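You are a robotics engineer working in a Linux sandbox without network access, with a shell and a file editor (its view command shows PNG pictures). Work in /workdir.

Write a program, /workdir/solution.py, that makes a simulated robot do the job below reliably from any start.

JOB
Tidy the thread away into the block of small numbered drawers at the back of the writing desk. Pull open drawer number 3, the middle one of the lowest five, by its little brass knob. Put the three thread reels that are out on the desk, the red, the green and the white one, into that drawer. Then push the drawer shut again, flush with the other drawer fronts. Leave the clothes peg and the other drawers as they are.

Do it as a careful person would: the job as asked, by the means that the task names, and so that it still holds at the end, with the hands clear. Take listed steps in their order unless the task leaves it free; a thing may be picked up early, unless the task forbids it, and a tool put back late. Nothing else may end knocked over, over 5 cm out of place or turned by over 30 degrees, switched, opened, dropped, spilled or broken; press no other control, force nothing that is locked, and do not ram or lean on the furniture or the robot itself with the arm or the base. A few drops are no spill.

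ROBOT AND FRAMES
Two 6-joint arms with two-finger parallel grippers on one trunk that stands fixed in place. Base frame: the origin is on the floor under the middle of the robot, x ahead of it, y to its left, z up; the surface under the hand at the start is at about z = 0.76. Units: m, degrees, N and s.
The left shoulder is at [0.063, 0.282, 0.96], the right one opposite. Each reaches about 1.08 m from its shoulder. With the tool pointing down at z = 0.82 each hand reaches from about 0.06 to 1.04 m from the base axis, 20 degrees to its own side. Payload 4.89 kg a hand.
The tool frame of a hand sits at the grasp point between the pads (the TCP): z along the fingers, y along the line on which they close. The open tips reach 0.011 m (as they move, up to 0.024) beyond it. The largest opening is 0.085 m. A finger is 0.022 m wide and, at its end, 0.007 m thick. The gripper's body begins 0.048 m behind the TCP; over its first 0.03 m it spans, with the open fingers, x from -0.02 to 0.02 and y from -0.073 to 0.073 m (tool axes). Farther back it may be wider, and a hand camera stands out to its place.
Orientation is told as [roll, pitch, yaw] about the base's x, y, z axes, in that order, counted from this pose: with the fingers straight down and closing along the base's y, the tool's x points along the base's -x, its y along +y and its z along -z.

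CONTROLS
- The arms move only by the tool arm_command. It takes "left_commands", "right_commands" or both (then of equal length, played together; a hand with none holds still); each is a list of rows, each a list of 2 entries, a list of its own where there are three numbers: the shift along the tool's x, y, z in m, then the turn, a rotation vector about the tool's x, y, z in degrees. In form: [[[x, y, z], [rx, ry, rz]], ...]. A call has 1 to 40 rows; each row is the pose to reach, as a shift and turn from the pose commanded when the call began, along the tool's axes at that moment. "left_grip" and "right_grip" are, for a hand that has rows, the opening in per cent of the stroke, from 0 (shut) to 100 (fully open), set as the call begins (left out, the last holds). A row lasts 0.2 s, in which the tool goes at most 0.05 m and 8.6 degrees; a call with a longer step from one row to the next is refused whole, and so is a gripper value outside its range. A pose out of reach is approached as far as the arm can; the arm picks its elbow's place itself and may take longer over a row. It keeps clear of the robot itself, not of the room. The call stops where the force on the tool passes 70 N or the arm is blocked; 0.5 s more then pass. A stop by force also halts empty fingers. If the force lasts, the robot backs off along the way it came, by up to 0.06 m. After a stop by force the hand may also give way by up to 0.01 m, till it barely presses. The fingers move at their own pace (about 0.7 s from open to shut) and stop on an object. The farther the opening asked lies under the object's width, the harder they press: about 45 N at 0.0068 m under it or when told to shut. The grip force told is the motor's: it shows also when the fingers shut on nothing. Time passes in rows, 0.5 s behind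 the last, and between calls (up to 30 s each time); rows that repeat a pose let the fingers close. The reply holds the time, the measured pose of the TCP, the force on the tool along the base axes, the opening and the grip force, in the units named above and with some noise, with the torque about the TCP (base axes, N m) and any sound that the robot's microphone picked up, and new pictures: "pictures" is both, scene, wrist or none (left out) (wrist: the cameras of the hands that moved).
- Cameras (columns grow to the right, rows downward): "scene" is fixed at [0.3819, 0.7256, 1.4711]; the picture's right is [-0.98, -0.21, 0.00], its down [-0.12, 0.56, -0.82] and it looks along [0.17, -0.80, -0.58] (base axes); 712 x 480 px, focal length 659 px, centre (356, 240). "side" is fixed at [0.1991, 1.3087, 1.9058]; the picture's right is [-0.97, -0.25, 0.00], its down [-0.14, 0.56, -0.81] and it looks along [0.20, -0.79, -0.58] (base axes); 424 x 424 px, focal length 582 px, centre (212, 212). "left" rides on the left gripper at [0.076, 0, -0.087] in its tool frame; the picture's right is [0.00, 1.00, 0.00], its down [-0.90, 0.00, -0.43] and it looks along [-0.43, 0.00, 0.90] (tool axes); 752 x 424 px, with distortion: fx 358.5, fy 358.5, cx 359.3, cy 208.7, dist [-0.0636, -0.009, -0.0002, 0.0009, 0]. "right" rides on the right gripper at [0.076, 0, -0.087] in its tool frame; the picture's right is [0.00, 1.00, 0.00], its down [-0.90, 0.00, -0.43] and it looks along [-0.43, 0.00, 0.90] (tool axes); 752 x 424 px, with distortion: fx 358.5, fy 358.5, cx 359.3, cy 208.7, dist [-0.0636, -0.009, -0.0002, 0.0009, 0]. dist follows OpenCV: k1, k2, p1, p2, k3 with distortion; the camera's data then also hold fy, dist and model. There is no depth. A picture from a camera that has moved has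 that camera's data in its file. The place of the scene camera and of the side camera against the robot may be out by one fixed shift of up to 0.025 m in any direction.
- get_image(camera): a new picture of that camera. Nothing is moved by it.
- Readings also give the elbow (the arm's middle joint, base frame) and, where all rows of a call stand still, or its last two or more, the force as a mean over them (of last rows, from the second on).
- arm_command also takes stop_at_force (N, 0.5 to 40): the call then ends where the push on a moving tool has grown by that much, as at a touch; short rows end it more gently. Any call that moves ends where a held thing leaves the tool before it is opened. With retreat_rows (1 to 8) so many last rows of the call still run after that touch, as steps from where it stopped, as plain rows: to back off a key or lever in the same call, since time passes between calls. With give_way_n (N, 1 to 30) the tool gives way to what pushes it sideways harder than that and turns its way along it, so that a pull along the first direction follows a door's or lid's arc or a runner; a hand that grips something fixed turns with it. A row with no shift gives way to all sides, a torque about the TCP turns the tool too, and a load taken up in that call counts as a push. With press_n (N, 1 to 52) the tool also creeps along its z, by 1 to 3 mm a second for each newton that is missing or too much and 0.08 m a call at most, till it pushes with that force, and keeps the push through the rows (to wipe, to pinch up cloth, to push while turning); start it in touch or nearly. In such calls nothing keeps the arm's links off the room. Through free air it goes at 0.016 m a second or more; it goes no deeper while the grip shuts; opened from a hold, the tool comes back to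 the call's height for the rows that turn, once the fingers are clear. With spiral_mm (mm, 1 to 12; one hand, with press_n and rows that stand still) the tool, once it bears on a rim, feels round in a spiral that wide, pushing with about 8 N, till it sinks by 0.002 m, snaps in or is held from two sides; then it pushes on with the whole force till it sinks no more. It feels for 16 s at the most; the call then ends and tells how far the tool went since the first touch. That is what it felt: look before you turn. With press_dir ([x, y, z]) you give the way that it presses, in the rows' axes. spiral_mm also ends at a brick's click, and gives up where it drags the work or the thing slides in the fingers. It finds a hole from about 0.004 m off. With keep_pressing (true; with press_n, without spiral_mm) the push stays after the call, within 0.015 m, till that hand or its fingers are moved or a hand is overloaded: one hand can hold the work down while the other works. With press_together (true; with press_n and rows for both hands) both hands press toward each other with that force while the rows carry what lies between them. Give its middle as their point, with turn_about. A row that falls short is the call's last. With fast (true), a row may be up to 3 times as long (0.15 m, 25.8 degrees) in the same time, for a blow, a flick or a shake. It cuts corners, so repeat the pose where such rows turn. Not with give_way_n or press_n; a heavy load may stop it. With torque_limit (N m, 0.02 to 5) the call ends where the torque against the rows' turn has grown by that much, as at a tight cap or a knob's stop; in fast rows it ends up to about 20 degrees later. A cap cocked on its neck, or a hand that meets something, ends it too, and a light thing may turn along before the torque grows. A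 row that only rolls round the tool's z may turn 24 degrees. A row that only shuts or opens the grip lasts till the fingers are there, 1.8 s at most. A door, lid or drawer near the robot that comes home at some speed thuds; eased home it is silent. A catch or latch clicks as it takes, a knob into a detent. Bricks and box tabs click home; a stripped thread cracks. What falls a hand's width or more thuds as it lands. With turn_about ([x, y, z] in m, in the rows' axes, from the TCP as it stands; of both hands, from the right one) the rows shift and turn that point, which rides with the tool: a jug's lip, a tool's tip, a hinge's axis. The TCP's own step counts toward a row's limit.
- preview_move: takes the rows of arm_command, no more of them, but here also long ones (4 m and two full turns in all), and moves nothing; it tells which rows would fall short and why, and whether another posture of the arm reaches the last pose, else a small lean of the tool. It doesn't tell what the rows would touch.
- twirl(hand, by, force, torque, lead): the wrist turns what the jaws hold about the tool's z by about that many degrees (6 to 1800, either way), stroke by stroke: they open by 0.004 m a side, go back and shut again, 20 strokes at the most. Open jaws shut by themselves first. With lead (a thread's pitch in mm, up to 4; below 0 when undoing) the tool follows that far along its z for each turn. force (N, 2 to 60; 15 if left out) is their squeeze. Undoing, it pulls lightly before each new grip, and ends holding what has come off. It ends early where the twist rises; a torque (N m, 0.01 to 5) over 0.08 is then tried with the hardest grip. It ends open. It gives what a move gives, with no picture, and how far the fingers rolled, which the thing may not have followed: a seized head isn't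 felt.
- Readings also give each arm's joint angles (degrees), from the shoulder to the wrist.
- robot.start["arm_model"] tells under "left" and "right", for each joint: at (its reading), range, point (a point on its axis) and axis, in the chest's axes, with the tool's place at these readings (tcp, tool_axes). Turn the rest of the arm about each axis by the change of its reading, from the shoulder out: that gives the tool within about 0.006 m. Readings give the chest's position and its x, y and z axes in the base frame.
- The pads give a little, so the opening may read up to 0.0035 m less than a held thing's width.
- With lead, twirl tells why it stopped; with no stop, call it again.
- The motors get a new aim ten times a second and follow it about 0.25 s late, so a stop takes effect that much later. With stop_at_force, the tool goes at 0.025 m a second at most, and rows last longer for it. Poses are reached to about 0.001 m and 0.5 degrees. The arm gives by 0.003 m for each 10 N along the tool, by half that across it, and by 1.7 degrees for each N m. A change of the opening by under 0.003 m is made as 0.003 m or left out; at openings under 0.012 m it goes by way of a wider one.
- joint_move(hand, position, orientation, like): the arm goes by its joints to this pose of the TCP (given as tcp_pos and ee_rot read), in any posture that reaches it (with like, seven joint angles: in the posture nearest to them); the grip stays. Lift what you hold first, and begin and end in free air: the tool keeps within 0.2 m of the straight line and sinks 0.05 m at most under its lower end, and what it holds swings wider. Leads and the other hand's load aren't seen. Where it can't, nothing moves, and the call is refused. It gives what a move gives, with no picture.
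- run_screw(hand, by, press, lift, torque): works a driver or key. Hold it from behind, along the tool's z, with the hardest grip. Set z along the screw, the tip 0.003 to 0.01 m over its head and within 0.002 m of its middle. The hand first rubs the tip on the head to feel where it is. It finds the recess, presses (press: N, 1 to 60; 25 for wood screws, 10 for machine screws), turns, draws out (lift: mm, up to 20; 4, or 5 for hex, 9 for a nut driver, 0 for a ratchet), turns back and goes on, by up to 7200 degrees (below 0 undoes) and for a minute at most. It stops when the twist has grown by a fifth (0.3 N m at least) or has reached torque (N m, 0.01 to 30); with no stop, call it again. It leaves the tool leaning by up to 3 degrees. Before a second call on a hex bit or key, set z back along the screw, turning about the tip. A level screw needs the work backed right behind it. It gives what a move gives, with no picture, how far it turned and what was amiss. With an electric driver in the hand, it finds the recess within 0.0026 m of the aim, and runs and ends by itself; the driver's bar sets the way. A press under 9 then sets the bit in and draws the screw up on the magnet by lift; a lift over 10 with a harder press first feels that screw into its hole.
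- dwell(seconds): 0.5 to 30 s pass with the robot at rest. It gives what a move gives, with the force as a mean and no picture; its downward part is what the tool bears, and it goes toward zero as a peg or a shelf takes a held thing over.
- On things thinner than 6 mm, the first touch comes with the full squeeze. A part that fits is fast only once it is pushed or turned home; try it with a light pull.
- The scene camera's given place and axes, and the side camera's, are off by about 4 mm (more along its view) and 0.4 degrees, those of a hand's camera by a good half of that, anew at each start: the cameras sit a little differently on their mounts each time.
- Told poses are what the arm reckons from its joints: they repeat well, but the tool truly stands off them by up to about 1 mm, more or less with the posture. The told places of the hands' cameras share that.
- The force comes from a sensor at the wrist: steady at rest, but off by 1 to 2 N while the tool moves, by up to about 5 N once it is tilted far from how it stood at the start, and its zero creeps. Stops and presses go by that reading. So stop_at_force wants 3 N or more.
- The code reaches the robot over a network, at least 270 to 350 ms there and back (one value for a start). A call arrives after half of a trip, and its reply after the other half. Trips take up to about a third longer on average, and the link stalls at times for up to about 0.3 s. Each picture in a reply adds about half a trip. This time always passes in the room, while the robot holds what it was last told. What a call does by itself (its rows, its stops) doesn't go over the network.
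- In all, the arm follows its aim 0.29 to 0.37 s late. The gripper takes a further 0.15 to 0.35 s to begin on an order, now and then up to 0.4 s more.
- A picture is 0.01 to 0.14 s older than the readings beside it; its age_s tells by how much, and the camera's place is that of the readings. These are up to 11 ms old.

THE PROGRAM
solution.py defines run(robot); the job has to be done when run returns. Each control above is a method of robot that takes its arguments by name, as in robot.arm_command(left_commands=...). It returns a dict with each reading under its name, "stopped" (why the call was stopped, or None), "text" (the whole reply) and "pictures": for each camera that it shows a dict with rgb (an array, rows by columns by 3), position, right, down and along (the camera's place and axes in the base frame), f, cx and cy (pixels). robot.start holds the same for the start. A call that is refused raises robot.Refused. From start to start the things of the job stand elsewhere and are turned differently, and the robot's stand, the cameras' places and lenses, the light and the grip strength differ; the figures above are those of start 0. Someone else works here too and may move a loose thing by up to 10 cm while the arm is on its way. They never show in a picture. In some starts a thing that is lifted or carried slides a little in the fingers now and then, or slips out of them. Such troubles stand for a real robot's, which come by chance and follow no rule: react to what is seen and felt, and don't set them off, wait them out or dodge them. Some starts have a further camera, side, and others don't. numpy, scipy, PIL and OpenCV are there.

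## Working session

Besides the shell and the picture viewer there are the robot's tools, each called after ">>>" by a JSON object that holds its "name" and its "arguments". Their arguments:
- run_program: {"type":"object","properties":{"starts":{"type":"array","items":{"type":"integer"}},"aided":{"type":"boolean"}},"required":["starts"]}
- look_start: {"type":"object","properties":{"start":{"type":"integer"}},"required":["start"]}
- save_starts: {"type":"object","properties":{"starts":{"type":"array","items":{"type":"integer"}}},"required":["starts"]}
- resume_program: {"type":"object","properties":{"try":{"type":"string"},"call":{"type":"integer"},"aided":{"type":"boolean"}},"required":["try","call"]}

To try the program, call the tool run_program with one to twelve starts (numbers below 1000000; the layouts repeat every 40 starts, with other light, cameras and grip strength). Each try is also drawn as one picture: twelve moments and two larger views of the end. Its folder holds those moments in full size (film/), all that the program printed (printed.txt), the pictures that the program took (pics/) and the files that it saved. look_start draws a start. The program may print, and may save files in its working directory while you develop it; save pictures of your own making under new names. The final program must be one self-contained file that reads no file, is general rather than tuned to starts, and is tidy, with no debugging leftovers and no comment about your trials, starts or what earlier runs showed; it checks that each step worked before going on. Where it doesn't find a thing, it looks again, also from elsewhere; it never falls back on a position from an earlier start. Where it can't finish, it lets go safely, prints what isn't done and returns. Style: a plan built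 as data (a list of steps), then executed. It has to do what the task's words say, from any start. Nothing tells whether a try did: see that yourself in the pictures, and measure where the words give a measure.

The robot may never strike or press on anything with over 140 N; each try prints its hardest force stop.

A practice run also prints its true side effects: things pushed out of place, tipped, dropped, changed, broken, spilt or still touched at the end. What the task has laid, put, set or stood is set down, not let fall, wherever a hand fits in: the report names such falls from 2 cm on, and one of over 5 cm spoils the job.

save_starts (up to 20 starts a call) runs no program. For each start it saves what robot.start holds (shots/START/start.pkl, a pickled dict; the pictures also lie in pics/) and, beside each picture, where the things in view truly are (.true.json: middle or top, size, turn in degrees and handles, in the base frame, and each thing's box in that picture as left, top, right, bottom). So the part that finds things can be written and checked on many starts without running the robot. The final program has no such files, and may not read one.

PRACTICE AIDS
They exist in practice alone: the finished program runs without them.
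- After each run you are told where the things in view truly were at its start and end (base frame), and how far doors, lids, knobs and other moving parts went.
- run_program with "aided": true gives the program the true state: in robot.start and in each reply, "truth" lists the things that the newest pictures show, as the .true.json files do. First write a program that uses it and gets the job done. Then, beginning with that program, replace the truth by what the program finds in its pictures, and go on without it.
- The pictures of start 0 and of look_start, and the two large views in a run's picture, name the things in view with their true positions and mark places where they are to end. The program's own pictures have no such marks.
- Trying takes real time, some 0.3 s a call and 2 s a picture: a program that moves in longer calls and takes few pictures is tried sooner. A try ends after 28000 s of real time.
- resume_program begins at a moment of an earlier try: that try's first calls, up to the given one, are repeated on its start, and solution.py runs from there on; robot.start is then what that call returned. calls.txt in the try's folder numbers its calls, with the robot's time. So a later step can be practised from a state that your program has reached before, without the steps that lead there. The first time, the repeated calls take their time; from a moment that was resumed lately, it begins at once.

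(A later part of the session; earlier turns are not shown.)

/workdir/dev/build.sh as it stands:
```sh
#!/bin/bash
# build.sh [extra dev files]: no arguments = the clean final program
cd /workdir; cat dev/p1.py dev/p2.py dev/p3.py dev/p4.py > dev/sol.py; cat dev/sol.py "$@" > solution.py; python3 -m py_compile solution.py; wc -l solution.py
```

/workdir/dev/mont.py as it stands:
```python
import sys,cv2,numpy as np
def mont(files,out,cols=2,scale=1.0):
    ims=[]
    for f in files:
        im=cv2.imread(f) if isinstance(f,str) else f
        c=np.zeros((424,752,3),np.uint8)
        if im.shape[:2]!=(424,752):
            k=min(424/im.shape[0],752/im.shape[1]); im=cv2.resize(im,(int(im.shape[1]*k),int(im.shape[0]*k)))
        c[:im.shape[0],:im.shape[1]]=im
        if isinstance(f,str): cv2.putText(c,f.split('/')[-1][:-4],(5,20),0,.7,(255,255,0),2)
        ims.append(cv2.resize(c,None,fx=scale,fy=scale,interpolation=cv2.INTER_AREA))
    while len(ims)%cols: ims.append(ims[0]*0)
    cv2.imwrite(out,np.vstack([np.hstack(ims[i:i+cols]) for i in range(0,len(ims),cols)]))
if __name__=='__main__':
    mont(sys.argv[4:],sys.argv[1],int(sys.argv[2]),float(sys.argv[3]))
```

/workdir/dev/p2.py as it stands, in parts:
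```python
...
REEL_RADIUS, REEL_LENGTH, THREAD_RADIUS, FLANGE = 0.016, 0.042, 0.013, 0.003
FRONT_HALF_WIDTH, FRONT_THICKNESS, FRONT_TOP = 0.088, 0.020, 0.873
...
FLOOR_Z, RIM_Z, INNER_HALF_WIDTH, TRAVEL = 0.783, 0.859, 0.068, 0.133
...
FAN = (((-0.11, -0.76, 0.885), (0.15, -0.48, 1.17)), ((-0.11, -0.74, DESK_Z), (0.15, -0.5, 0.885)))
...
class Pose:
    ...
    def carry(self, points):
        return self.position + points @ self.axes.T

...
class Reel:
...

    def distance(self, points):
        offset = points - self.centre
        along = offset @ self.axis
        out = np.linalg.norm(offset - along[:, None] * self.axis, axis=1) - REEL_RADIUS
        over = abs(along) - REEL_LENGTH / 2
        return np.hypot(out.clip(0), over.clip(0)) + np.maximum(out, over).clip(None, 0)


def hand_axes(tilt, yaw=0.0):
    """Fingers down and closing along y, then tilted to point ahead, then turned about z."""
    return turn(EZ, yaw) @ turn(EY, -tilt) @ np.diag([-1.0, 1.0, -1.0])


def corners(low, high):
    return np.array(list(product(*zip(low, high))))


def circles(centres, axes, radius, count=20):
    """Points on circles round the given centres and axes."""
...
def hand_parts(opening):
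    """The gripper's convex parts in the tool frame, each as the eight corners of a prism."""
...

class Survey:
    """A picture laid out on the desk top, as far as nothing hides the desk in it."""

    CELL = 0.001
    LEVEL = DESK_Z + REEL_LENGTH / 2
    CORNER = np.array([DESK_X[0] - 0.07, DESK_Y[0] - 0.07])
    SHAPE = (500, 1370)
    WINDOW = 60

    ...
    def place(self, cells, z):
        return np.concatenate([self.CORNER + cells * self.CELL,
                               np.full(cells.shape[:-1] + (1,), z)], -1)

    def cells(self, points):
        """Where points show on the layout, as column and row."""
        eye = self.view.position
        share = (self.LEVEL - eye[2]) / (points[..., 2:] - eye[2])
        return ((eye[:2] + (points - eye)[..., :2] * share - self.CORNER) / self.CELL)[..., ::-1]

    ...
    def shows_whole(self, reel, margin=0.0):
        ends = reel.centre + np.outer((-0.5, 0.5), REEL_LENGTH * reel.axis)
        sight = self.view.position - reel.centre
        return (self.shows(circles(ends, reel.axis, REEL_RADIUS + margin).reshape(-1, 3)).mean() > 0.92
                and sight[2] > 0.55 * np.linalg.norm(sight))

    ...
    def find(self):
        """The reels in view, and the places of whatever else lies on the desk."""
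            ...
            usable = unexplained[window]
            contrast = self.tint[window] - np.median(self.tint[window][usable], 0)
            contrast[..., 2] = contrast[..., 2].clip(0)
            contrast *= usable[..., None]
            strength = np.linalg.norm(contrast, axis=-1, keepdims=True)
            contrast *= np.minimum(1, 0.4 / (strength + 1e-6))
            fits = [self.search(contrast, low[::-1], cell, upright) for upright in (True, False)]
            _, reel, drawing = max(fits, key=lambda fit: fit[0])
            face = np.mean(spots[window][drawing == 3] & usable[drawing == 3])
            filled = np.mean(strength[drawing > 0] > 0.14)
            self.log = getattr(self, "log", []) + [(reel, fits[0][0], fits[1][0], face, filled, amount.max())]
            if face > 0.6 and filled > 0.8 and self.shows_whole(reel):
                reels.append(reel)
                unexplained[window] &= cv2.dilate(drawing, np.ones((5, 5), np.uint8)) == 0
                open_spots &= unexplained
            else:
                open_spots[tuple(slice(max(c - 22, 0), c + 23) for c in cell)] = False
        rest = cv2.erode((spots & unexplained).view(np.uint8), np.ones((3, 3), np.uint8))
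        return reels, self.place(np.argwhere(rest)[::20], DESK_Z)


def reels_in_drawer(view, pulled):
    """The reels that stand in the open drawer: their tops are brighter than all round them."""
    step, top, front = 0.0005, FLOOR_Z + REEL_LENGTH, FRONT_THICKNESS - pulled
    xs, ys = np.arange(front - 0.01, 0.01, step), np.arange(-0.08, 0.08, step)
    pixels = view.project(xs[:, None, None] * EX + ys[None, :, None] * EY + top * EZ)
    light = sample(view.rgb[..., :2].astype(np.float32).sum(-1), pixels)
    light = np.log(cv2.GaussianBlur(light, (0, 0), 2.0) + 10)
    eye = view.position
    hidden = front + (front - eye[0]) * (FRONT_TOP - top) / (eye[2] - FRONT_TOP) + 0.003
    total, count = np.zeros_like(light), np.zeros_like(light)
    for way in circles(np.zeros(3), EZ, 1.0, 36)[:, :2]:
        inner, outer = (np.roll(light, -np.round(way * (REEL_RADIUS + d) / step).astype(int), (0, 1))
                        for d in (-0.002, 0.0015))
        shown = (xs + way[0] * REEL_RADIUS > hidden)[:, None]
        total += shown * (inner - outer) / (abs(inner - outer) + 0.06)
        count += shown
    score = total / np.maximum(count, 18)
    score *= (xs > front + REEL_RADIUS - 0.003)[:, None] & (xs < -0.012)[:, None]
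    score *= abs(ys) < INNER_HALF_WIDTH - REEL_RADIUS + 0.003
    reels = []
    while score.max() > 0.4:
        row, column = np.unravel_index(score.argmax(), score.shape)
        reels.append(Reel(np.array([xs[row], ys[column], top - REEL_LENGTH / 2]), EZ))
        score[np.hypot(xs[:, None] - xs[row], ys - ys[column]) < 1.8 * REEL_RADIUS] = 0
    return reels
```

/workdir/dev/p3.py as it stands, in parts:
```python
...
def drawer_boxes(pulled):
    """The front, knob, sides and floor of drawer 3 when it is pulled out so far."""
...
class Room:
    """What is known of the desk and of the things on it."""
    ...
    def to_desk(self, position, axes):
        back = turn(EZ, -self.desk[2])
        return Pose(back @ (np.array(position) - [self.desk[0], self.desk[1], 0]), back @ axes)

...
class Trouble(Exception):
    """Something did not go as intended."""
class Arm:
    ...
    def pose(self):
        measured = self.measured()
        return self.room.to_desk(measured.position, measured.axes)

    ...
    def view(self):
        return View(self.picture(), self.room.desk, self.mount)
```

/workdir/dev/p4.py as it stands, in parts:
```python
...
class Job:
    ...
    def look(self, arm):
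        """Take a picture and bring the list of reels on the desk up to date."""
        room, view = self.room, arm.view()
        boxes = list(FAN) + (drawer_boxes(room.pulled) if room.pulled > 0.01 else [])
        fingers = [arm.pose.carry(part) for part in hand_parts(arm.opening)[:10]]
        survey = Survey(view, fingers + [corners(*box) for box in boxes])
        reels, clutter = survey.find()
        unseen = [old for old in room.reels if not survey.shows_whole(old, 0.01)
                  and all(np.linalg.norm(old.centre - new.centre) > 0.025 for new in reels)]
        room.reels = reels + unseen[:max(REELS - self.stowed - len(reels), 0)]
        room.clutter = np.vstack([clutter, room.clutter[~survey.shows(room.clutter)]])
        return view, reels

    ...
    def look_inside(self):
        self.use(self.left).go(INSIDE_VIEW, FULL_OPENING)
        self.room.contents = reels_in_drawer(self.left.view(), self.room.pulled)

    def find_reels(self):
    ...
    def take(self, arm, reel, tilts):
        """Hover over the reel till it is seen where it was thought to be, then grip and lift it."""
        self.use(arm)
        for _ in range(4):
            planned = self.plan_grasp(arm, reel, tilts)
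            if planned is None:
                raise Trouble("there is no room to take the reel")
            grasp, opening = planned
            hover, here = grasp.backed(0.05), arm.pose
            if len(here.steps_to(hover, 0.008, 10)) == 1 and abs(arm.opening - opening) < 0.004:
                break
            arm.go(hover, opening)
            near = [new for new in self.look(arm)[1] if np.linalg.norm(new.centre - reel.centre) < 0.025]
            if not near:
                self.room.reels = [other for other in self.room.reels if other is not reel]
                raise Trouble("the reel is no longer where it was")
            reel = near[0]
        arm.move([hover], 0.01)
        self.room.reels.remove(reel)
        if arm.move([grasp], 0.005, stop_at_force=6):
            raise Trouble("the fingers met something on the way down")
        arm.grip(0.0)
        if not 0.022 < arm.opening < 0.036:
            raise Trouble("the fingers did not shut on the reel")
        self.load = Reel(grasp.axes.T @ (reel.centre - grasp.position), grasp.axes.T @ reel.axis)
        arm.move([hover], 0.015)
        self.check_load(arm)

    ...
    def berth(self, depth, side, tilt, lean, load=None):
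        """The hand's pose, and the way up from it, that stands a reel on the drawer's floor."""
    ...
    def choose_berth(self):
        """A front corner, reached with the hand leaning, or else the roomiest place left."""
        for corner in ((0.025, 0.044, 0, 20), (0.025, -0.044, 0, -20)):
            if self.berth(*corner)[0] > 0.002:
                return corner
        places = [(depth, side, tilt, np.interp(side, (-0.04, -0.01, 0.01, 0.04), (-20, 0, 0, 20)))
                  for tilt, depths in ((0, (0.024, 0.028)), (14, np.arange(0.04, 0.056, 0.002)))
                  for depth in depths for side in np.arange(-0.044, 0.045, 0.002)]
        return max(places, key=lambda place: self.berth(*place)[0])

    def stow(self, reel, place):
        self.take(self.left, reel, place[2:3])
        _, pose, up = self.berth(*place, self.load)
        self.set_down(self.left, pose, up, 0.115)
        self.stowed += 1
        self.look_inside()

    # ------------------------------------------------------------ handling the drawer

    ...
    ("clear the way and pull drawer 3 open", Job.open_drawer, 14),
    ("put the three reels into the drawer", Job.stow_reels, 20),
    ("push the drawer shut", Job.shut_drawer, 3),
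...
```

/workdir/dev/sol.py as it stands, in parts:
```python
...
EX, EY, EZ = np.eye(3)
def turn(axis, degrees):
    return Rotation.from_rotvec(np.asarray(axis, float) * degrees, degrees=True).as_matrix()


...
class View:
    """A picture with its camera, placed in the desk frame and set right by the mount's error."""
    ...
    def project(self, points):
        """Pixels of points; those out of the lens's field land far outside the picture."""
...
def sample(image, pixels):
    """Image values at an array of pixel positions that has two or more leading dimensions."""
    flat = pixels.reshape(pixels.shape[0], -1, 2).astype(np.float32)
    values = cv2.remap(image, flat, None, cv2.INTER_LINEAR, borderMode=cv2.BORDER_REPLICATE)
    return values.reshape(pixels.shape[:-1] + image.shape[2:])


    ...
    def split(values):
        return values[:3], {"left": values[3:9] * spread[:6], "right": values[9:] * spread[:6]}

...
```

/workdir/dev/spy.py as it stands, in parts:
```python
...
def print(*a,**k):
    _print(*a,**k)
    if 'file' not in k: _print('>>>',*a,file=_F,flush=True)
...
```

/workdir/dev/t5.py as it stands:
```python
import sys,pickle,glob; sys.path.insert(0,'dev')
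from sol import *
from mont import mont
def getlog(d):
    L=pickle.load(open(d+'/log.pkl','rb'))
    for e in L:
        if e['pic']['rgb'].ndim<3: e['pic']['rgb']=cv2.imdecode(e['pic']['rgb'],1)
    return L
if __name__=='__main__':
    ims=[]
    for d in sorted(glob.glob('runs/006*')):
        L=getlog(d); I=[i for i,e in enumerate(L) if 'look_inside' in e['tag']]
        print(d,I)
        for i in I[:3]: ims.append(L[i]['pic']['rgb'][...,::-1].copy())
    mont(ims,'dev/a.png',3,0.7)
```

```bash
cd /workdir; python3 - <<'E'
import sys; sys.path.insert(0,'dev')
from t5 import *
L=getlog('runs/006_start5')
for t in L[12]['truth']: print(t)
print(L[12]['desk'],L[12]['mount'])
E
cut -c1-210 runs/006_start5/trace.txt | sed -n 1,95p
```

```text
{'name': 'sewing drawer number three', 'centre': [0.715, 0.02, 0.815], 'handles': [[0.636, 0.02, 0.81]], 'moves': 'slides', 'axis': [-1.0, 0.0, 0.0], 'now': 0.1326, 'shut_open': [0.0, 0.133]}
{'name': 'thread reel', 'centre': [0.729, 0.026, 0.804], 'size': [0.032, 0.032, 0.042], 'yaw': 38.0, 'tilt': 0, 'foot_top_z': [0.783, 0.825]}
{'name': 'inside of the sewing drawer number three', 'top': [0.759, 0.02, 0.783], 'size': [0.135, 0.16], 'yaw': -90.0}
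{'name': 'thread reel', 'centre': [0.704, 0.064, 0.804], 'size': [0.032, 0.032, 0.042], 'yaw': -106.0, 'tilt': 0, 'foot_top_z': [0.783, 0.825]}
{'name': 'thread reel', 'centre': [0.644, -0.397, 0.781], 'size': [0.032, 0.032, 0.042], 'yaw': 137.0, 'tilt': 0, 'foot_top_z': [0.76, 0.802]}
{'name': 'sewing drawer number thirteen', 'centre': [0.848, 0.02, 1.045], 'handles': [[0.768, 0.02, 1.04]], 'moves': 'slides', 'axis': [-1.0, 0.0, 0.0], 'now': 0.0, 'shut_open': [0.0, 0.133]}
{'name': 'sewing drawer number eight', 'centre': [0.848, 0.02, 0.93], 'handles': [[0.768, 0.02, 0.925]], 'moves': 'slides', 'axis': [-1.0, 0.0, 0.0], 'now': 0.0, 'shut_open': [0.0, 0.133]}
{'name': 'coat button', 'centre': [0.891, -0.006, 1.015], 'size': [0.024, 0.024, 0.004], 'yaw': -98.0, 'tilt': 0, 'foot_top_z': [1.013, 1.017]}
{'name': 'thread reel', 'centre': [0.758, 0.048, 0.804], 'size': [0.032, 0.032, 0.042], 'yaw': -98.0, 'tilt': 0, 'foot_top_z': [0.783, 0.825]}
{'name': 'thread reel', 'centre': [0.759, -0.007, 0.804], 'size': [0.032, 0.032, 0.042], 'yaw': -87.0, 'tilt': 0, 'foot_top_z': [0.783, 0.825]}
{'name': 'sewing drawer number twelve', 'centre': [0.848, 0.199, 1.045], 'handles': [[0.768, 0.199, 1.04]], 'moves': 'slides', 'axis': [-1.0, 0.0, 0.0], 'now': 0.0, 'shut_open': [0.0, 0.133]}
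{'name': 'sewing drawer number fourteen', 'centre': [0.848, -0.159, 1.045], 'handles': [[0.768, -0.159, 1.04]], 'moves': 'slides', 'axis': [-1.0, 0.0, 0.0], 'now': 0.0, 'shut_open': [0.0, 0.133]}
{'name': 'sewing drawer number seven', 'centre': [0.848, 0.199, 0.93], 'handles': [[0.768, 0.199, 0.925]], 'moves': 'slides', 'axis': [-1.0, 0.0, 0.0], 'now': 0.0, 'shut_open': [0.0, 0.133]}
{'name': 'sewing drawer number nine', 'centre': [0.848, -0.159, 0.93], 'handles': [[0.768, -0.159, 0.925]], 'moves': 'slides', 'axis': [-1.0, 0.0, 0.0], 'now': 0.0, 'shut_open': [0.0, 0.133]}
{'name': 'thread reel', 'centre': [0.893, 0.173, 1.034], 'size': [0.032, 0.032, 0.042], 'yaw': -92.0, 'tilt': 0, 'foot_top_z': [1.013, 1.055]}
{'name': 'thread reel', 'centre': [0.892, -0.132, 1.034], 'size': [0.032, 0.032, 0.042], 'yaw': -88.0, 'tilt': 0, 'foot_top_z': [1.013, 1.055]}
[ 0.78824483  0.02054126 -0.06663023] [ 1.68783534e-03 -1.03635272e-04  7.33366786e-04 -1.86607051e-01
 -1.28008655e-01  1.30028213e-01]
  1.5 l draw_back 3 [0.4201 0.0956 1.1829] [0.0, -0.1, 0.0] op 0.0852 F [0.2, -0.8, -0.1]  
  3.4 r draw_back 5 [ 0.4205 -0.2841  1.142 ] [0.0, -0.1, 0.0] op 0.0852 F [0.1, 0.4, -0.3]  
>>> Done: draw the hands back.
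  8.0 r find_block/use/go 15 [-0.2996 -0.6404  1.1201] [0.0, 0.0, 0.0] op 0.0852 F [0.5, -0.2, -0.4]  
  10.6 l find_block/go 8 [-0.2707  0.0795  1.0803] [0.0, -30.0, -0.2] op 0.0852 F [0.9, 0.8, 0.6]  
PLACE_DESK #0 (True, array([ 0.7887,  0.0196, -0.054 ]), array([ 0.0006,  0.0013,  0.001 , -0.0644, -0.119 ,  0.1192])) cpu 0.1
>>> Done: find the block of drawers.
  14.8 l measure_block/go 9 [-0.16    0.1008  0.9701] [0.0, -35.0, -34.9] op 0.0852 F [0.6, 1.0, -1.5]  
  18.7 l measure_block/go 12 [-0.1602 -0.1005  0.9698] [0.1, -34.9, 35.0] op 0.0852 F [0.8, -0.2, 2.3]  
PLACE_DESK #2 (True, array([ 0.7882,  0.0205, -0.0666]), array([ 0.0017, -0.0001,  0.0007, -0.1866, -0.128 ,  0.13  ])) cpu 0.2
>>> Done: measure where drawer 3 is.
  22.2 l open_drawer/find_reels/go 9 [-0.32   -0.1999  1.1302] [-0.1, -7.9, -0.1] op 0.0852 F [-0.1, -0.3, -0.8]  
LOOK #3 (['U[-145. -418.] err[-0.8  0.1] t0', 'U[-244. -183.] err[-1.6  0.2] t0', 'U[-172. -179.] err[-1.   0.1] t0'], 'known', 3, 'clutter', 61) cpu 2.0
  27.5 l open_drawer/look_at_front/go 9 [-0.2002  0.0003  0.9902] [-0.1, -7.9, 0.0] op 0.0852 F [0.2, 0.2, 0.4]  
LOOK #4 (['U[-244. -182.] err[-1.6  1.2] t0', 'U[-172. -178.] err[-1.   0.7] t0'], 'known', 3, 'clutter', 61) cpu 0.7
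LOOK_AT_FRONT #4 (np.float64(6.655522810739001e-05), 0.0) cpu 0.7
  31.1 l open_drawer/slide_drawer/go 7 [-0.0577  0.0002  0.8584] [0.2, -40.0, -0.1] op 0.0452 F [0.3, 1.4, 0.8]  
  34.4 l open_drawer/slide_drawer 12 [-0.0243  0.0008  0.8208] [0.2, -40.0, -0.1] op 0.0452 F [0.9, 0.0, 0.5]  
  37.3 l open_drawer/slide_drawer/grip 6 [-0.0242 -0.0005  0.8208] [0.1, -40.0, -0.1] op 0.0237 F [1.1, -0.2, 0.8]  
  42.1 l open_drawer/slide_drawer 19 [-0.1489 -0.0002  0.8208] [-0.1, -40.3, 0.1] op 0.0237 F [5.3, -2.8, 1.8]  
  45.6 l open_drawer/slide_drawer 22 [-0.1574 -0.0004  0.8207] [-0.1, -40.2, 0.1] op 0.0237 F [1.2, 0.5, 2.9] STOP stopped in row 13 (left hand): the force on the tool changed by as much as was asked; the comma
  48.2 l open_drawer/slide_drawer/grip 6 [-0.1572 -0.0001  0.8198] [-0.1, -40.3, 0.1] op 0.0452 F [1.0, 0.7, 0.2]  
  50.1 l open_drawer/slide_drawer 5 [-0.189   0.0006  0.8564] [-0.1, -40.3, 0.1] op 0.0452 F [1.3, -0.1, 0.8]  
  52.5 l open_drawer/look_at_front/go 7 [-0.2     0.0004  0.9899] [0.0, -8.0, 0.0] op 0.0852 F [-0.4, -0.4, -0.4]  
LOOK #5 (['U[-243. -182.] err[-1.4  0.8] t0', 'U[-172. -178.] err[-0.6  0.7] t0'], 'known', 3, 'clutter', 61) cpu 0.6
LOOK_AT_FRONT #5 (np.float64(0.13239913162267003), 0.133) cpu 0.6
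  55.7 l open_drawer/look_inside/go 5 [-0.0927  0.0004  0.9989] [0.1, 0.3, -0.2] op 0.0852 F [-1.0, 0.4, 0.6]  
LOOK_INSIDE #6 (['U[-32. -27.] err[-2.8  0.6] t0', 'U[-32.  29.] err[-2.2  1.6] t0', 'U[-79. -33.] err[-50.3  -5.9] t0', 'U[-82.  31.] err[-52.2   3.6] t0'], 'stowed', 0) cpu 0.1
>>> Done: clear the way and pull drawer 3 open.
CHOOSE_BERTH #6 [ 0.028   0.038   0.     18.6667] cpu 1.3
  60.5 l stow_reels/stow/take/go 9 [-0.2442 -0.1821  0.8556] [0.1, 0.2, -0.2] op 0.058 F [-0.5, 0.0, 0.3]  
LOOK #7 (['U[-243. -182.] err[-1.4  0.4] t0', 'U[-173. -178.] err[-1.6  0.7] t0'], 'known', 3, 'clutter', 113) cpu 1.2
  63.6 l stow_reels/stow/take 2 [-0.2441 -0.182   0.8557] [0.1, 0.3, -0.2] op 0.058 F [-0.5, 0.0, -0.1]  
  67.0 l stow_reels/stow/take 12 [-0.2432 -0.1826  0.8048] [0.1, 0.3, -0.2] op 0.058 F [0.1, -0.5, 0.3]  
  69.8 l stow_reels/stow/take/grip 6 [-0.2431 -0.1826  0.805 ] [0.1, 0.0, -0.2] op 0.0304 F [0.0, -0.4, 0.7]  
  71.7 l stow_reels/stow/take 5 [-0.2436 -0.1821  0.8553] [0.1, 0.0, -0.2] op 0.0304 F [-0.5, -0.4, -0.2]  
      INHAND err mm [-0.6  0.3  0.1] tilt 0 model 0
  75.6 l stow_reels/stow/set_down/go 14 [-0.0853 -0.0129  0.9397] [18.6, -0.2, -0.1] op 0.0304 F [-0.2, -1.2, 2.7]  
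      INHAND err mm [-1.   0.6 -0. ] tilt 18 model 19
  81.1 l stow_reels/stow/set_down 20 [-0.0848  0.0191  0.8443] [18.6, -0.1, -0.1] op 0.0304 F [-0.4, -1.2, 2.5]  
      INHAND err mm [-1.4 -0.2 -0.7] tilt 18 model 19
  85.3 l stow_reels/stow/set_down 24 [-0.0855  0.024   0.83  ] [18.5, -0.2, -0.1] op 0.0304 F [0.1, -1.9, 3.2] STOP stopped in row 17 (left hand): the force on the tool changed by as much as was asked; the comm
      INHAND err mm [-1.1  0.  -1. ] tilt 18 model 19
  87.9 l stow_reels/stow/set_down/grip 6 [-0.0855  0.0239  0.83  ] [18.6, -0.2, -0.1] op 0.0376 F [-0.2, -1.4, 2.5]  
      INHAND err mm [-1.1  1.7  0.6] tilt 13 model 19
  90.7 l stow_reels/stow/set_down 9 [-0.085   0.0162  0.8538] [18.5, -0.2, -0.1] op 0.0376 F [-0.7, -0.9, 2.4]  
  92.9 l stow_reels/stow/set_down 6 [-0.0846 -0.0135  0.9401] [18.6, -0.1, -0.1] op 0.0376 F [-0.7, -0.4, 2.6]  
  95.7 l stow_reels/stow/look_inside/go 9 [-0.0927 -0.0004  1.0001] [0.0, 0.3, 0.1] op 0.0852 F [0.0, -0.3, 0.0]  
LOOK_INSIDE #9 (['U[-84.  43.] err[-0.2  0.1] t0', 'U[-32. -27.] err[-2.8  0.1] t0', 'U[-33.  29.] err[-2.7  1.1] t0', 'U[-85. -33.] err[-56.3  -5.9] t0'], 'stowed', 1) cpu 0.2
CHOOSE_BERTH #9 [ 0.052  0.006 14.     0.   ] cpu 1.4
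  100.5 l stow_reels/stow/take/go 9 [-0.1879 -0.178   0.8528] [0.1, -13.9, -0.1] op 0.0584 F [0.0, 0.0, 0.4]  
LOOK #10 (['U[-172. -178.] err[-1.4  0.3] t0'], 'known', 2, 'clutter', 175) cpu 1.2
  103.6 l stow_reels/stow/take 2 [-0.1879 -0.178   0.8529] [0.1, -13.9, -0.1] op 0.0584 F [0.3, -0.1, 0.5]  
  106.7 l stow_reels/stow/take 11 [-0.1755 -0.179   0.8049] [0.0, -13.9, -0.1] op 0.0584 F [-0.1, -0.5, 1.0]  
  109.5 l stow_reels/stow/take/grip 6 [-0.1756 -0.179   0.805 ] [0.1, -13.9, -0.1] op 0.0312 F [0.2, -0.4, 1.3]  
  111.5 l stow_reels/stow/take 5 [-0.1872 -0.1778  0.8538] [0.1, -13.8, -0.1] op 0.0312 F [0.2, 0.4, -0.4]  
      INHAND err mm [-1.1 -0.   0.3] tilt 0 model 0
  115.3 l stow_reels/stow/set_down/go 14 [-0.0642  0.0062  0.9424] [0.1, -13.9, -0.1] op 0.0312 F [0.0, 0.4, 0.7]  
      INHAND err mm [-1.6  0.2  1. ] tilt 0 model 0
  120.9 l stow_reels/stow/set_down 20 [-0.064   0.0059  0.8425] [0.1, -13.9, -0.1] op 0.0312 F [-0.4, -0.1, 1.2]  
      INHAND err mm [-1.3  0.5  1.1] tilt 0 model 0
  125.1 l stow_reels/stow/set_down 24 [-0.064   0.0055  0.8281] [0.1, -13.9, -0.1] op 0.0312 F [0.2, -0.4, 1.4] STOP stopped in row 17 (left hand): the force on the tool changed by as much as was asked; the com
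      INHAND err mm [-1.4 -0.1  0.7] tilt 0 model 0
  127.7 l stow_reels/stow/set_down/grip 6 [-0.064   0.0055  0.8281] [0.1, -13.9, -0.1] op 0.038 F [0.5, -0.2, 0.0]  
      INHAND err mm [-1.4 -0.1  0.7] tilt 0 model 0
  130.5 l stow_reels/stow/set_down 9 [-0.0644  0.0059  0.8529] [0.1, -13.8, -0.1] op 0.038 F [0.5, 0.2, -0.4]  
  132.6 l stow_reels/stow/set_down 6 [-0.0648  0.0068  0.9432] [0.0, -14.0, -0.1] op 0.038 F [-0.2, 0.6, -0.2]  
  134.4 l stow_reels/stow/look_inside/go 4 [-0.0936  0.0007  0.9997] [-0.4, -0.1, -0.1] op 0.0852 F [-0.7, -0.6, -0.6]  
LOOK_INSIDE #12 (['U[-60.   7.] err[-1.2  1.1] t0', 'U[-85.  44.] err[-0.7  0.1] t0', 'U[-32. -27.] err[-2.8  0.6] t0', 'U[-32.  29.] err[-2.2  1.1] t0', 'U[-95. -18.] err[-35.8 -23.3] t0'], 'stowed', 2) cpu 0.
CHOOSE_BERTH #12 [ 0.052  0.006 14.     0.   ] cpu 1.3
  139.9 l stow_reels/shift/take/go 13 [-0.1667 -0.3983  0.8473] [0.1, -28.3, -39.9] op 0.058 F [0.9, 2.0, -1.3]  
LOOK #13 (['L[-257. -443.] err[-113.3  -25.6] t0'], 'known', 1, 'clutter', 421) cpu 2.1
>>> Trying again: the reel is no longer where it was.
  144.3 l recover 4 [-0.1666 -0.3982  0.8474] [0.1, -28.3, -39.8] op 0.058 F [0.9, 2.4, -1.4]  
  146.5 l recover/grip 6 [-0.1666 -0.3982  0.8474] [0.1, -28.3, -39.8] op 0.058 F [0.8, 2.3, -1.5]  
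  149.7 l recover 11 [-0.2032 -0.3679  0.9362] [0.1, -28.3, -39.8] op 0.058 F [1.2, 1.1, -2.0]  
CHOOSE_BERTH #13 [ 0.052  0.006 14.     0.   ] cpu 1.3
  156.2 l stow_reels/shift/use/go 21 [-0.2989  0.33    1.0999] [0.2, -0.1, -0.4] op 0.058 F [0.0, -0.6, 0.2]  
  160.1 r stow_reels/shift/take/go 14 [-0.2571 -0.4438  0.842 ] [0.0, -0.1, 28.1] op 0.0584 F [0.8, 0.1, 0.1]  
LOOK #14 ([], 'known', 0, 'clutter', 443) cpu 2.1
>>> Trying again: the reel is no longer where it was.
  164.4 r recover 4 [-0.2572 -0.4437  0.8419] [0.0, -0.1, 28.1] op 0.0584 F [0.9, 0.2, 0.1]  
  166.6 r recover/grip 6 [-0.2572 -0.4438  0.8419] [0.0, -0.1, 28.1] op 0.0584 F [0.9, 0.0, 0.2]  
  169.8 r recover 11 [-0.2573 -0.4435  0.9417] [0.1, -0.1, 28.1] op 0.0584 F [0.3, 0.2, 0.1]  
  172.7 r stow_reels/find_reels/use/go 9 [-0.3002 -0.64    1.1203] [0.0, 0.3, -0.2] op 0.0584 F [0.6, 0.9, -0.6]  
  176.9 l stow_reels/find_reels/go 16 [-0.3189 -0.2005  1.1306] [-0.1, -7.9, 0.2] op 0.0852 F [-1.0, 0.1, 0.3]  
LOOK #15 (['U[-144. -419.] err[-0.6 -0.9] t0'], 'known', 1, 'clutter', 74) cpu 1.9
CHOOSE_BERTH #15 [ 0.052  0.006 14.     0.   ] cpu 1.2
  184.1 l stow_reels/shift/take/go 12 [-0.1667 -0.3991  0.8483] [0.2, -27.9, -40.1] op 0.058 F [0.9, 1.3, -1.4]  
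LOOK #16 (['U[-144. -418.] err[-0.6  0.1] t0'], 'known', 1, 'clutter', 307) cpu 2.1
  188.0 l stow_reels/shift/take 2 [-0.1668 -0.3991  0.8484] [0.2, -27.9, -40.1] op 0.058 F [0.6, 1.6, -1.8]  
  191.4 l stow_reels/shift/take 12 [-0.1484 -0.4136  0.8037] [-0.2, -28.2, -40.0] op 0.058 F [0.2, 1.0, -2.2]  
  194.2 l stow_reels/shift/take/grip 6 [-0.1484 -0.4136  0.8039] [-0.2, -28.2, -40.0] op 0.0316 F [0.2, 1.0, -2.0]  
  196.1 l stow_reels/shift/take 5 [-0.1664 -0.3985  0.8479] [-0.2, -28.2, -40.0] op 0.0316 F [1.1, 1.0, -2.0]  
      INHAND err mm [ 0.2 -0.2  0.2] tilt 0 model 0
```

```bash
cd /workdir; for s in 0 24 5; do echo S$s; grep -B1 -h ">>> Trying" runs/006_start$s/trace.txt | grep -v '^--' | cut -c1-170 | head -12; done; grep -h "^LOOK #" runs/006_start24/trace.txt | cut -c1-200 | head -30
```

```text
S0
LOOK #4 (['U[-157. -180.] err[-1.   1.3] t0', 'U[ -79. -100.] err[-0.9  0.4] t0'], 'known', 3, 'clutter', 120) cpu 1.4
>>> Trying again: the reel is no longer where it was.
      INHAND err mm [-0.5 -0.5  0.1] tilt 0 model 0
>>> Trying again: the reel did not come to rest where it should.
      INHAND err mm [-0.4 -0.5  0.7] tilt 2 model 0
>>> Trying again: the reel did not come to rest where it should.
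      INHAND err mm [-1.1  0.3 -0. ] tilt 0 model 0
>>> Trying again: the reel did not come to rest where it should.
      INHAND err mm [-1.3  0.1  0.3] tilt 0 model 0
>>> Trying again: the reel did not come to rest where it should.
      INHAND err mm [-1.5 -0.1  0.5] tilt 0 model 0
>>> Trying again: the reel did not come to rest where it should.
S24
      INHAND err mm [-4.3 -0.2  8.1] tilt 21 model 2
>>> Trying again: the reel did not come to rest where it should.
      INHAND err mm [-1.6  1.1  0.9] tilt 2 model 2
>>> Trying again: the reel did not come to rest where it should.
      INHAND err mm [-1.4  0.8  0.6] tilt 2 model 2
>>> Trying again: the reel did not come to rest where it should.
      INHAND err mm [ 3.9  0.8 -0.7] tilt 71 model 2
>>> Trying again: the reel did not come to rest where it should.
      INHAND err mm [-3.3 -0.1  2. ] tilt 90 model 90
>>> Trying again: the reel did not come to rest where it should.
LOOK #26 ([], 'known', 1, 'clutter', 452) cpu 1.5
>>> Trying again: the reel is no longer where it was.
S5
LOOK #13 (['L[-257. -443.] err[-113.3  -25.6] t0'], 'known', 1, 'clutter', 421) cpu 2.1
>>> Trying again: the reel is no longer where it was.
LOOK #14 ([], 'known', 0, 'clutter', 443) cpu 2.1
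>>> Trying again: the reel is no longer where it was.
      INHAND err mm [-0.4  0.1  0. ] tilt 0 model 0
>>> Trying again: the reel did not come to rest where it should.
      INHAND err mm [-0.6  0.4  0.2] tilt 0 model 0
>>> Trying again: the reel did not come to rest where it should.
      INHAND err mm [-0.8 -0.4  0.3] tilt 0 model 0
>>> Trying again: the reel did not come to rest where it should.
      INHAND err mm [-0.7 -0.4  0.5] tilt 0 model 0
>>> Trying again: the reel did not come to rest where it should.
LOOK #3 (['U[-124. -188.] err[-0.5 -0.1] t0', 'U[-252. -356.] err[-0.4 -0.2] t0', 'U[ -53. -213.] err[-0.9 -0. ] t0'], 'known', 3, 'clutter', 110) cpu 2.0
LOOK #4 (['U[-124. -188.] err[-0.9 -0.1] t0', 'U[ -53. -213.] err[-0.9 -0. ] t0'], 'known', 3, 'clutter', 103) cpu 0.9
LOOK #5 (['U[-124. -189.] err[-0.9 -0.3] t0', 'U[ -53. -213.] err[-1.3  0.4] t0'], 'known', 3, 'clutter', 104) cpu 1.1
LOOK #7 (['U[-253. -356.] err[-1.8 -0.2] t0'], 'known', 3, 'clutter', 170) cpu 1.9
LOOK #10 (['U[-263.   -4.] err[-2.4 -0.4] t0'], 'known', 3, 'clutter', 319) cpu 2.2
LOOK #13 (['U[-125. -189.] err[-1.5 -0.3] t0'], 'known', 2, 'clutter', 315) cpu 1.2
LOOK #16 (['U[-120. -180.] err[-0.9 -0.3] t0'], 'known', 2, 'clutter', 303) cpu 1.6
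LOOK #19 (['U[-270.    0.] err[-1.6 -0.8] t0'], 'known', 2, 'clutter', 311) cpu 1.9
LOOK #22 (['L[-276.    2.] err[-1.6  0.2] t89'], 'known', 2, 'clutter', 308) cpu 1.8
LOOK #23 (['L[-276.    2.] err[-2.4 -0.2] t89'], 'known', 2, 'clutter', 359) cpu 2.0
LOOK #26 ([], 'known', 1, 'clutter', 452) cpu 1.5
LOOK #27 (['L[-267.    2.] err[-0.   0.2] t89', 'U[-104. -147.] err[-0.9 -0.3] t0'], 'known', 2, 'clutter', 137) cpu 1.8
LOOK #28 (['U[-105. -147.] err[-1.5 -0.7] t0'], 'known', 2, 'clutter', 149) cpu 1.5
LOOK #31 (['U[-121. -180.] err[-1.5 -0.3] t0'], 'known', 2, 'clutter', 153) cpu 1.1
LOOK #34 (['U[-120. -180.] err[-1.5 -0.7] t0'], 'known', 2, 'clutter', 155) cpu 1.1
LOOK #37 (['U[-120. -180.] err[-1.9 -0.1] t0'], 'known', 2, 'clutter', 152) cpu 1.2
LOOK #40 (['U[-120. -181.] err[-1.9 -0.3] t0'], 'known', 2, 'clutter', 151) cpu 1.1
LOOK #43 (['U[-120. -180.] err[-1.9 -0.7] t0'], 'known', 2, 'clutter', 153) cpu 0.9
LOOK #46 (['U[-120. -181.] err[-1.9 -0.3] t0'], 'known', 2, 'clutter', 152) cpu 1.0
LOOK #49 (['U[-120. -180.] err[-1.5 -0.1] t0'], 'known', 2, 'clutter', 156) cpu 1.0
LOOK #52 (['U[-121. -180.] err[-1.5 -0.3] t0'], 'known', 2, 'clutter', 158) cpu 1.1
LOOK #55 (['U[-120. -180.] err[-1.5 -0.3] t0'], 'known', 2, 'clutter', 158) cpu 1.3
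LOOK #58 (['U[-121. -180.] err[-1.9 -0.7] t0'], 'known', 2, 'clutter', 158) cpu 0.9
LOOK #61 (['U[-120. -180.] err[-1.9 -0.7] t0'], 'known', 2, 'clutter', 164) cpu 0.9
LOOK #64 (['U[-120. -180.] err[-1.3 -0.1] t0'], 'known', 2, 'clutter', 162) cpu 0.8
```

```bash
cd /workdir; grep -h "^LOOK #" runs/006_start0/trace.txt | cut -c1-200 | head -4; cat > dev/t8.py <<'E'
from t5 import *
ims=[]
for a in sys.argv[1:]:
    d,I=a.split(':'); L=getlog('runs/'+d)
    for i in I.split(','):
        im=L[int(i)]['pic']['rgb'][...,::-1].copy(); cv2.putText(im,d+' #'+i,(5,20),0,.7,(255,255,0),2); ims.append(im)
mont(ims,'dev/a.png',3 if len(ims)>4 else 2,0.7 if len(ims)>4 else 1)
E
python3 dev/t8.py 006_start5:13,16,8,11 006_start24:22,23,26,24 006_start0:4
```

```text
LOOK #3 (['U[-157. -181.] err[-0.6  0.3] t0', 'U[-132. -106.] err[-1.1 -0.1] t0', 'U[-244. -100.] err[-0.5  0.4] t0'], 'known', 3, 'clutter', 74) cpu 2.2
LOOK #4 (['U[-157. -180.] err[-1.   1.3] t0', 'U[ -79. -100.] err[-0.9  0.4] t0'], 'known', 3, 'clutter', 120) cpu 1.4
LOOK #5 (['U[-157. -180.] err[-0.2  0.9] t0', 'U[ -79. -100.] err[-0.5  0.4] t0'], 'known', 3, 'clutter', 124) cpu 0.9
LOOK #7 (['U[-157. -180.] err[-0.6  1.3] t0', 'U[-121. -239.] err[-0.6  0.9] t0', 'U[-244.  -99.] err[-0.1  0.6] t0'], 'known', 3, 'clutter', 76) cpu 0.8
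```

View /workdir/dev/a.png

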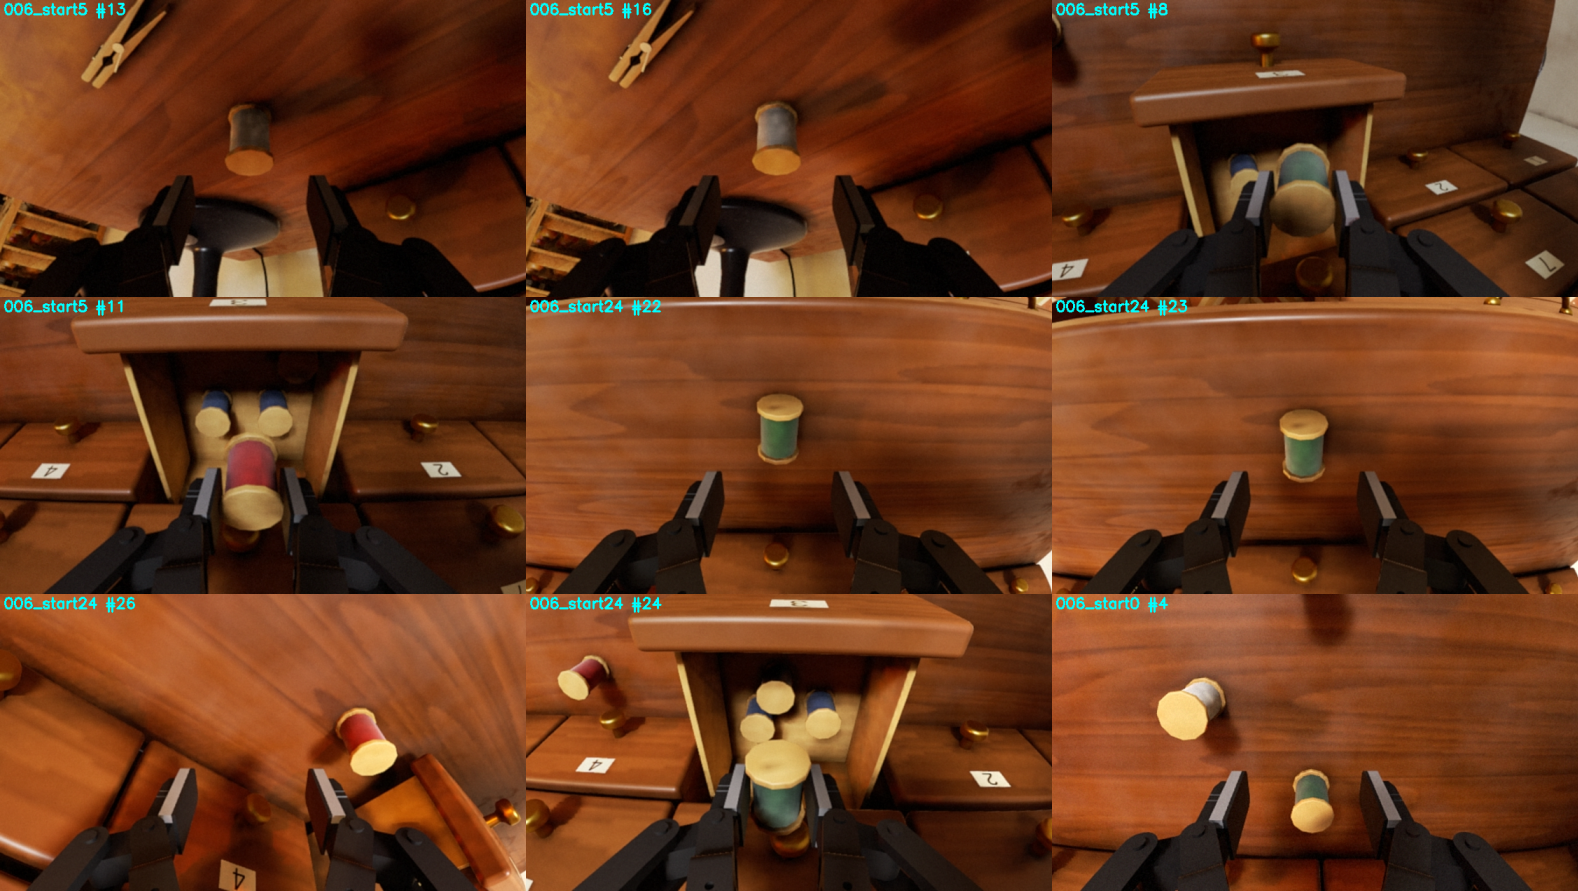

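```bash
cd /workdir; cat > dev/t9.py <<'E'
from t5 import *
from multiprocessing import Pool
np.set_printoptions(precision=3,suppress=True,linewidth=200)
def mk(e):
    v=View(e['pic'],e['desk'],e['mount']); r=Room(); r.desk=e['desk']
    rd=e['read']; pose=r.to_desk(rd['tcp_pos'],Rotation.from_euler('xyz',rd['ee_rot'],degrees=True).as_matrix()@hand_axes(0))
    boxes=list(FAN)+(drawer_boxes(e['pulled']) if e['pulled']>.01 else [])
    return Survey(v,[pose.carry(p) for p in hand_parts(rd['opening'])[:10]]+[corners(*b) for b in boxes])
def truths(e,name='thread reel'):
    T=[(turn(EZ,-e['desk'][2])@(np.array(t['centre'])-[*e['desk'][:2],0]),t['tilt']) for t in e['truth'] if name in t['name']]
    return [t for t in T if t[0][2]<.79]
def one(a):
    d,i,e=a; cv2.setNumThreads(1)
    s=mk(e); reels,_=s.find(); T=truths(e); P=truths(e,'peg'); out=[]
    for reel,*v in getattr(s,'log',[]):
        m=[t for t in T if np.linalg.norm(t[0]-reel.centre)<.015]
        kind='REEL' if m else 'peg' if any(np.linalg.norm(t[0]-reel.centre)<.05 for t in P) else 'none'
        out.append((d[5:],i,kind,reel in reels,bool(s.shows_whole(reel)),reel.upright,m and m[0][1]<45,np.linalg.norm((m[0][0]-reel.centre)[:2])*1000 if m else -1,np.array(v)))
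    for t in T:
        if s.shows_whole(Reel(t[0],EZ),.01) and not any(np.linalg.norm(t[0]-r.centre)<.015 for r in reels): out.append((d[5:],i,'MISS',0,1,0,0,0,t[0]))
    return out
if __name__=='__main__':
    A=[(d,i,e) for g in sys.argv[1:] for d in sorted(glob.glob(g)) for i,e in enumerate(getlog(d)) if e['tag'].endswith('/look') and e['truth']]
    R=sum(Pool().map(one,A),[])
    good=[r for r in R if r[2]=='REEL' and r[4]]
    print(len(A),'pics',len(good),'whole reels; err mm 50/95/max',np.percentile([r[7] for r in good],[50,95,100]))
    V=np.array([r[8] for r in good]); print('true pct 0/5/50',*np.percentile(V,[0,5,50],axis=0))
    for r in R:
        if r[2]=='MISS' or (r[2]=='REEL' and r[4] and (not r[3] or r[5]!=r[6] or r[7]>3.5)) or (r[2]!='REEL' and r[3]): print('BAD',*r)
    F=sorted([r for r in R if r[2] in('peg','none') and r[4]],key=lambda r:-np.nan_to_num(r[8][2]+r[8][3]))
    for r in F[:8]: print('false',*r)
E
python3 dev/t9.py 'runs/006*' 2>&1 | tail -30; nproc
```

```text
numpy/_core/fromnumeric.py:3860: RuntimeWarning: Mean of empty slice.
  return _methods._mean(a, axis=axis, dtype=dtype,
numpy/_core/_methods.py:144: RuntimeWarning: invalid value encountered in scalar divide
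  ret = ret.dtype.type(ret / rcount)
74 pics 90 whole reels; err mm 50/95/max [1.156 2.018 2.457]
true pct 0/5/50 [137.331 116.854   0.034   0.918 974.311] [ 163.38   141.945    0.917    0.944 1014.04 ] [ 246.803  219.71     0.978    0.982 1235.331]
BAD 006_start5 13 REEL False True True True 0.9554857782059382 [ 253.361  216.538    0.034    0.972 1035.511]
BAD 006_start5 13 peg True True False [] -1 [ 84.261  99.81    0.838   0.85  602.787]
false 006_start5 13 peg True True False [] -1 [ 84.261  99.81    0.838   0.85  602.787]
false 006_start5 3 peg False True False [] -1 [ 26.807  51.54    0.958   0.317 101.   ]
false 006_start24 3 peg False True False [] -1 [ 63.466  92.342   0.623   0.644 242.   ]
false 006_start24 3 peg False True False [] -1 [ 60.503  85.452   0.616   0.64  799.6  ]
false 006_start24 27 peg False True False [] -1 [ 57.978  83.124   0.625   0.626 360.   ]
false 006_start24 3 peg False True False [] -1 [ 58.2    80.318   0.604   0.637 234.   ]
false 006_start24 27 peg False True False [] -1 [ 54.999  76.545   0.625   0.613 780.933]
false 006_start5 13 peg False True False [] -1 [  23.96    29.926    0.81     0.359 1241.218]
2
```

```bash
cd /workdir; python3 - <<'E'
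import re
s=open('dev/p2.py').read()
i=s.index('def reels_in_drawer')
s=s[:i]+'''def reels_in_drawer(view, pulled):
    """The reels that stand in the open drawer: their tops are discs with a sharp, darker border."""
    step, top, front = 0.0005, FLOOR_Z + REEL_LENGTH, FRONT_THICKNESS - pulled
    xs, ys = np.arange(front - 0.01, 0.01, step), np.arange(-0.08, 0.08, step)
    pixels = view.project(xs[:, None, None] * EX + ys[None, :, None] * EY + top * EZ)
    light = np.sqrt(sample(view.rgb.astype(np.float32).sum(-1), pixels) + 5)
    slope = np.dstack(np.gradient(cv2.GaussianBlur(light, (0, 0), 2.0)))
    slope /= cv2.dilate(np.linalg.norm(slope, axis=-1), np.ones((5, 5), np.uint8))[..., None] + 0.07
    eye = view.position
    hidden = front + (front - eye[0]) * (FRONT_TOP - top) / (eye[2] - FRONT_TOP) + 0.003
    total, count = np.zeros_like(light), np.zeros_like(light)
    for way in circles(np.zeros(3), EZ, 1.0, 48)[:, :2]:
        edge, inner = (np.roll(-slope @ way, -np.round(way * radius / step).astype(int), (0, 1))
                       for radius in (REEL_RADIUS - 0.0003, REEL_RADIUS - 0.005))
        shown = (xs + way[0] * REEL_RADIUS > hidden)[:, None]
        total += shown * (edge - inner.clip(0))
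        count += shown
    score = total / np.maximum(count, 24)
    score *= (xs > front + REEL_RADIUS - 0.003)[:, None] & (xs < -0.012)[:, None]
    score *= abs(ys) < INNER_HALF_WIDTH - REEL_RADIUS + 0.005
    reels = []
    while score.max() > 0.45:
        row, column = np.unravel_index(score.argmax(), score.shape)
        reels.append(Reel(np.array([xs[row], ys[column], top - REEL_LENGTH / 2]), EZ))
        score[np.hypot(xs[:, None] - xs[row], ys - ys[column]) < 1.8 * REEL_RADIUS] = 0
    return reels
'''
s=s.replace('''            face = np.mean(spots[window][drawing == 3] & usable[drawing == 3])
            filled = np.mean(strength[drawing > 0] > 0.14)
''','''            face = max(share(spots[window] & usable, drawing == part) for part in (2, 3))
            filled = share(strength[..., 0] > 0.14, drawing > 0)
''').replace("filled > 0.8 and","filled > 0.88 and")
s=s.replace('''class Survey:''','''def share(marked, region):
    return np.count_nonzero(marked & region) / max(np.count_nonzero(region), 60)


class Survey:''').replace('''        share = (self.LEVEL - eye[2]) / (points[..., 2:] - eye[2])
        return ((eye[:2] + (points - eye)[..., :2] * share -''','''        scale = (self.LEVEL - eye[2]) / (points[..., 2:] - eye[2])
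        return ((eye[:2] + (points - eye)[..., :2] * scale -''')
open('dev/p2.py','w').write(s)
s=open('dev/p4.py').read()
s=s.replace('''        self.room.contents = reels_in_drawer(self.left.view(), self.room.pulled)
''','''        room = self.room
        reels = reels_in_drawer(self.left.view(), room.pulled)
        unseen = [old for old in room.contents if not old.among(reels)]
        room.contents = reels + unseen[:max(len(room.contents) - len(reels), 0)]
''')
s=s.replace('''        unseen = [old for old in room.reels if not survey.shows_whole(old, 0.01)
                  and all(np.linalg.norm(old.centre - new.centre) > 0.025 for new in reels)]
''','''        unseen = [old for old in room.reels if not (survey.shows_whole(old, 0.01) or old.among(reels))]
''')
s=s.replace('''            near = [new for new in self.look(arm)[1] if np.linalg.norm(new.centre - reel.centre) < 0.025]
''','''            near = reel.among(self.look(arm)[1])
''')
s=s.replace('''        return max(places, key=lambda place: self.berth(*place)[0])
''','''        best = max(places, key=lambda place: self.berth(*place)[0])
        if self.berth(*best)[0] <= 0:
            raise Trouble("there is no room in the drawer")
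        return best
''')
s=s.replace('''        self.stowed += 1
''','''        self.stowed += 1
        self.room.contents.append(Reel(np.array([FRONT_THICKNESS - self.room.pulled + place[0], place[1],
                                                 FLOOR_Z + REEL_LENGTH / 2]), EZ))
''')
s=s.replace('''Job.stow_reels, 20''','''Job.stow_reels, 14''')
open('dev/p4.py','w').write(s)
s=open('dev/p2.py').read()
s=s.replace('''    def distance(self, points):
        offset''','''    def among(self, reels):
        return [reel for reel in reels if np.linalg.norm(reel.centre - self.centre) < 0.025]

    def distance(self, points):
        offset''')
open('dev/p2.py','w').write(s)
E
bash dev/build.sh dev/spy.py; python3 dev/t9.py 'runs/006*' 2>&1 | tail -12
```

```text
1076 solution.py
74 pics 90 whole reels; err mm 50/95/max [1.156 2.018 2.457]
true pct 0/5/50 [137.331 116.854   0.946   0.918 974.311] [ 163.38   141.945    0.974    0.944 1014.04 ] [ 246.803  219.71     1.       0.982 1235.331]
false 006_start5 13 peg False True False [] -1 [ 84.261  99.81    0.838   0.85  602.787]
false 006_start24 3 peg False True False [] -1 [ 58.2    80.318   0.705   0.637 234.   ]
false 006_start24 3 peg False True False [] -1 [ 63.466  92.342   0.698   0.644 242.   ]
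false 006_start24 3 peg False True False [] -1 [ 60.503  85.452   0.699   0.64  799.6  ]
false 006_start5 16 peg False True False [] -1 [ 84.815  88.415   0.517   0.802 422.533]
false 006_start24 27 peg False True False [] -1 [ 57.978  83.124   0.664   0.626 360.   ]
false 006_start24 27 peg False True False [] -1 [ 54.999  76.545   0.664   0.613 780.933]
false 006_start5 3 peg False True False [] -1 [ 26.807  51.54    0.958   0.317 101.   ]
```

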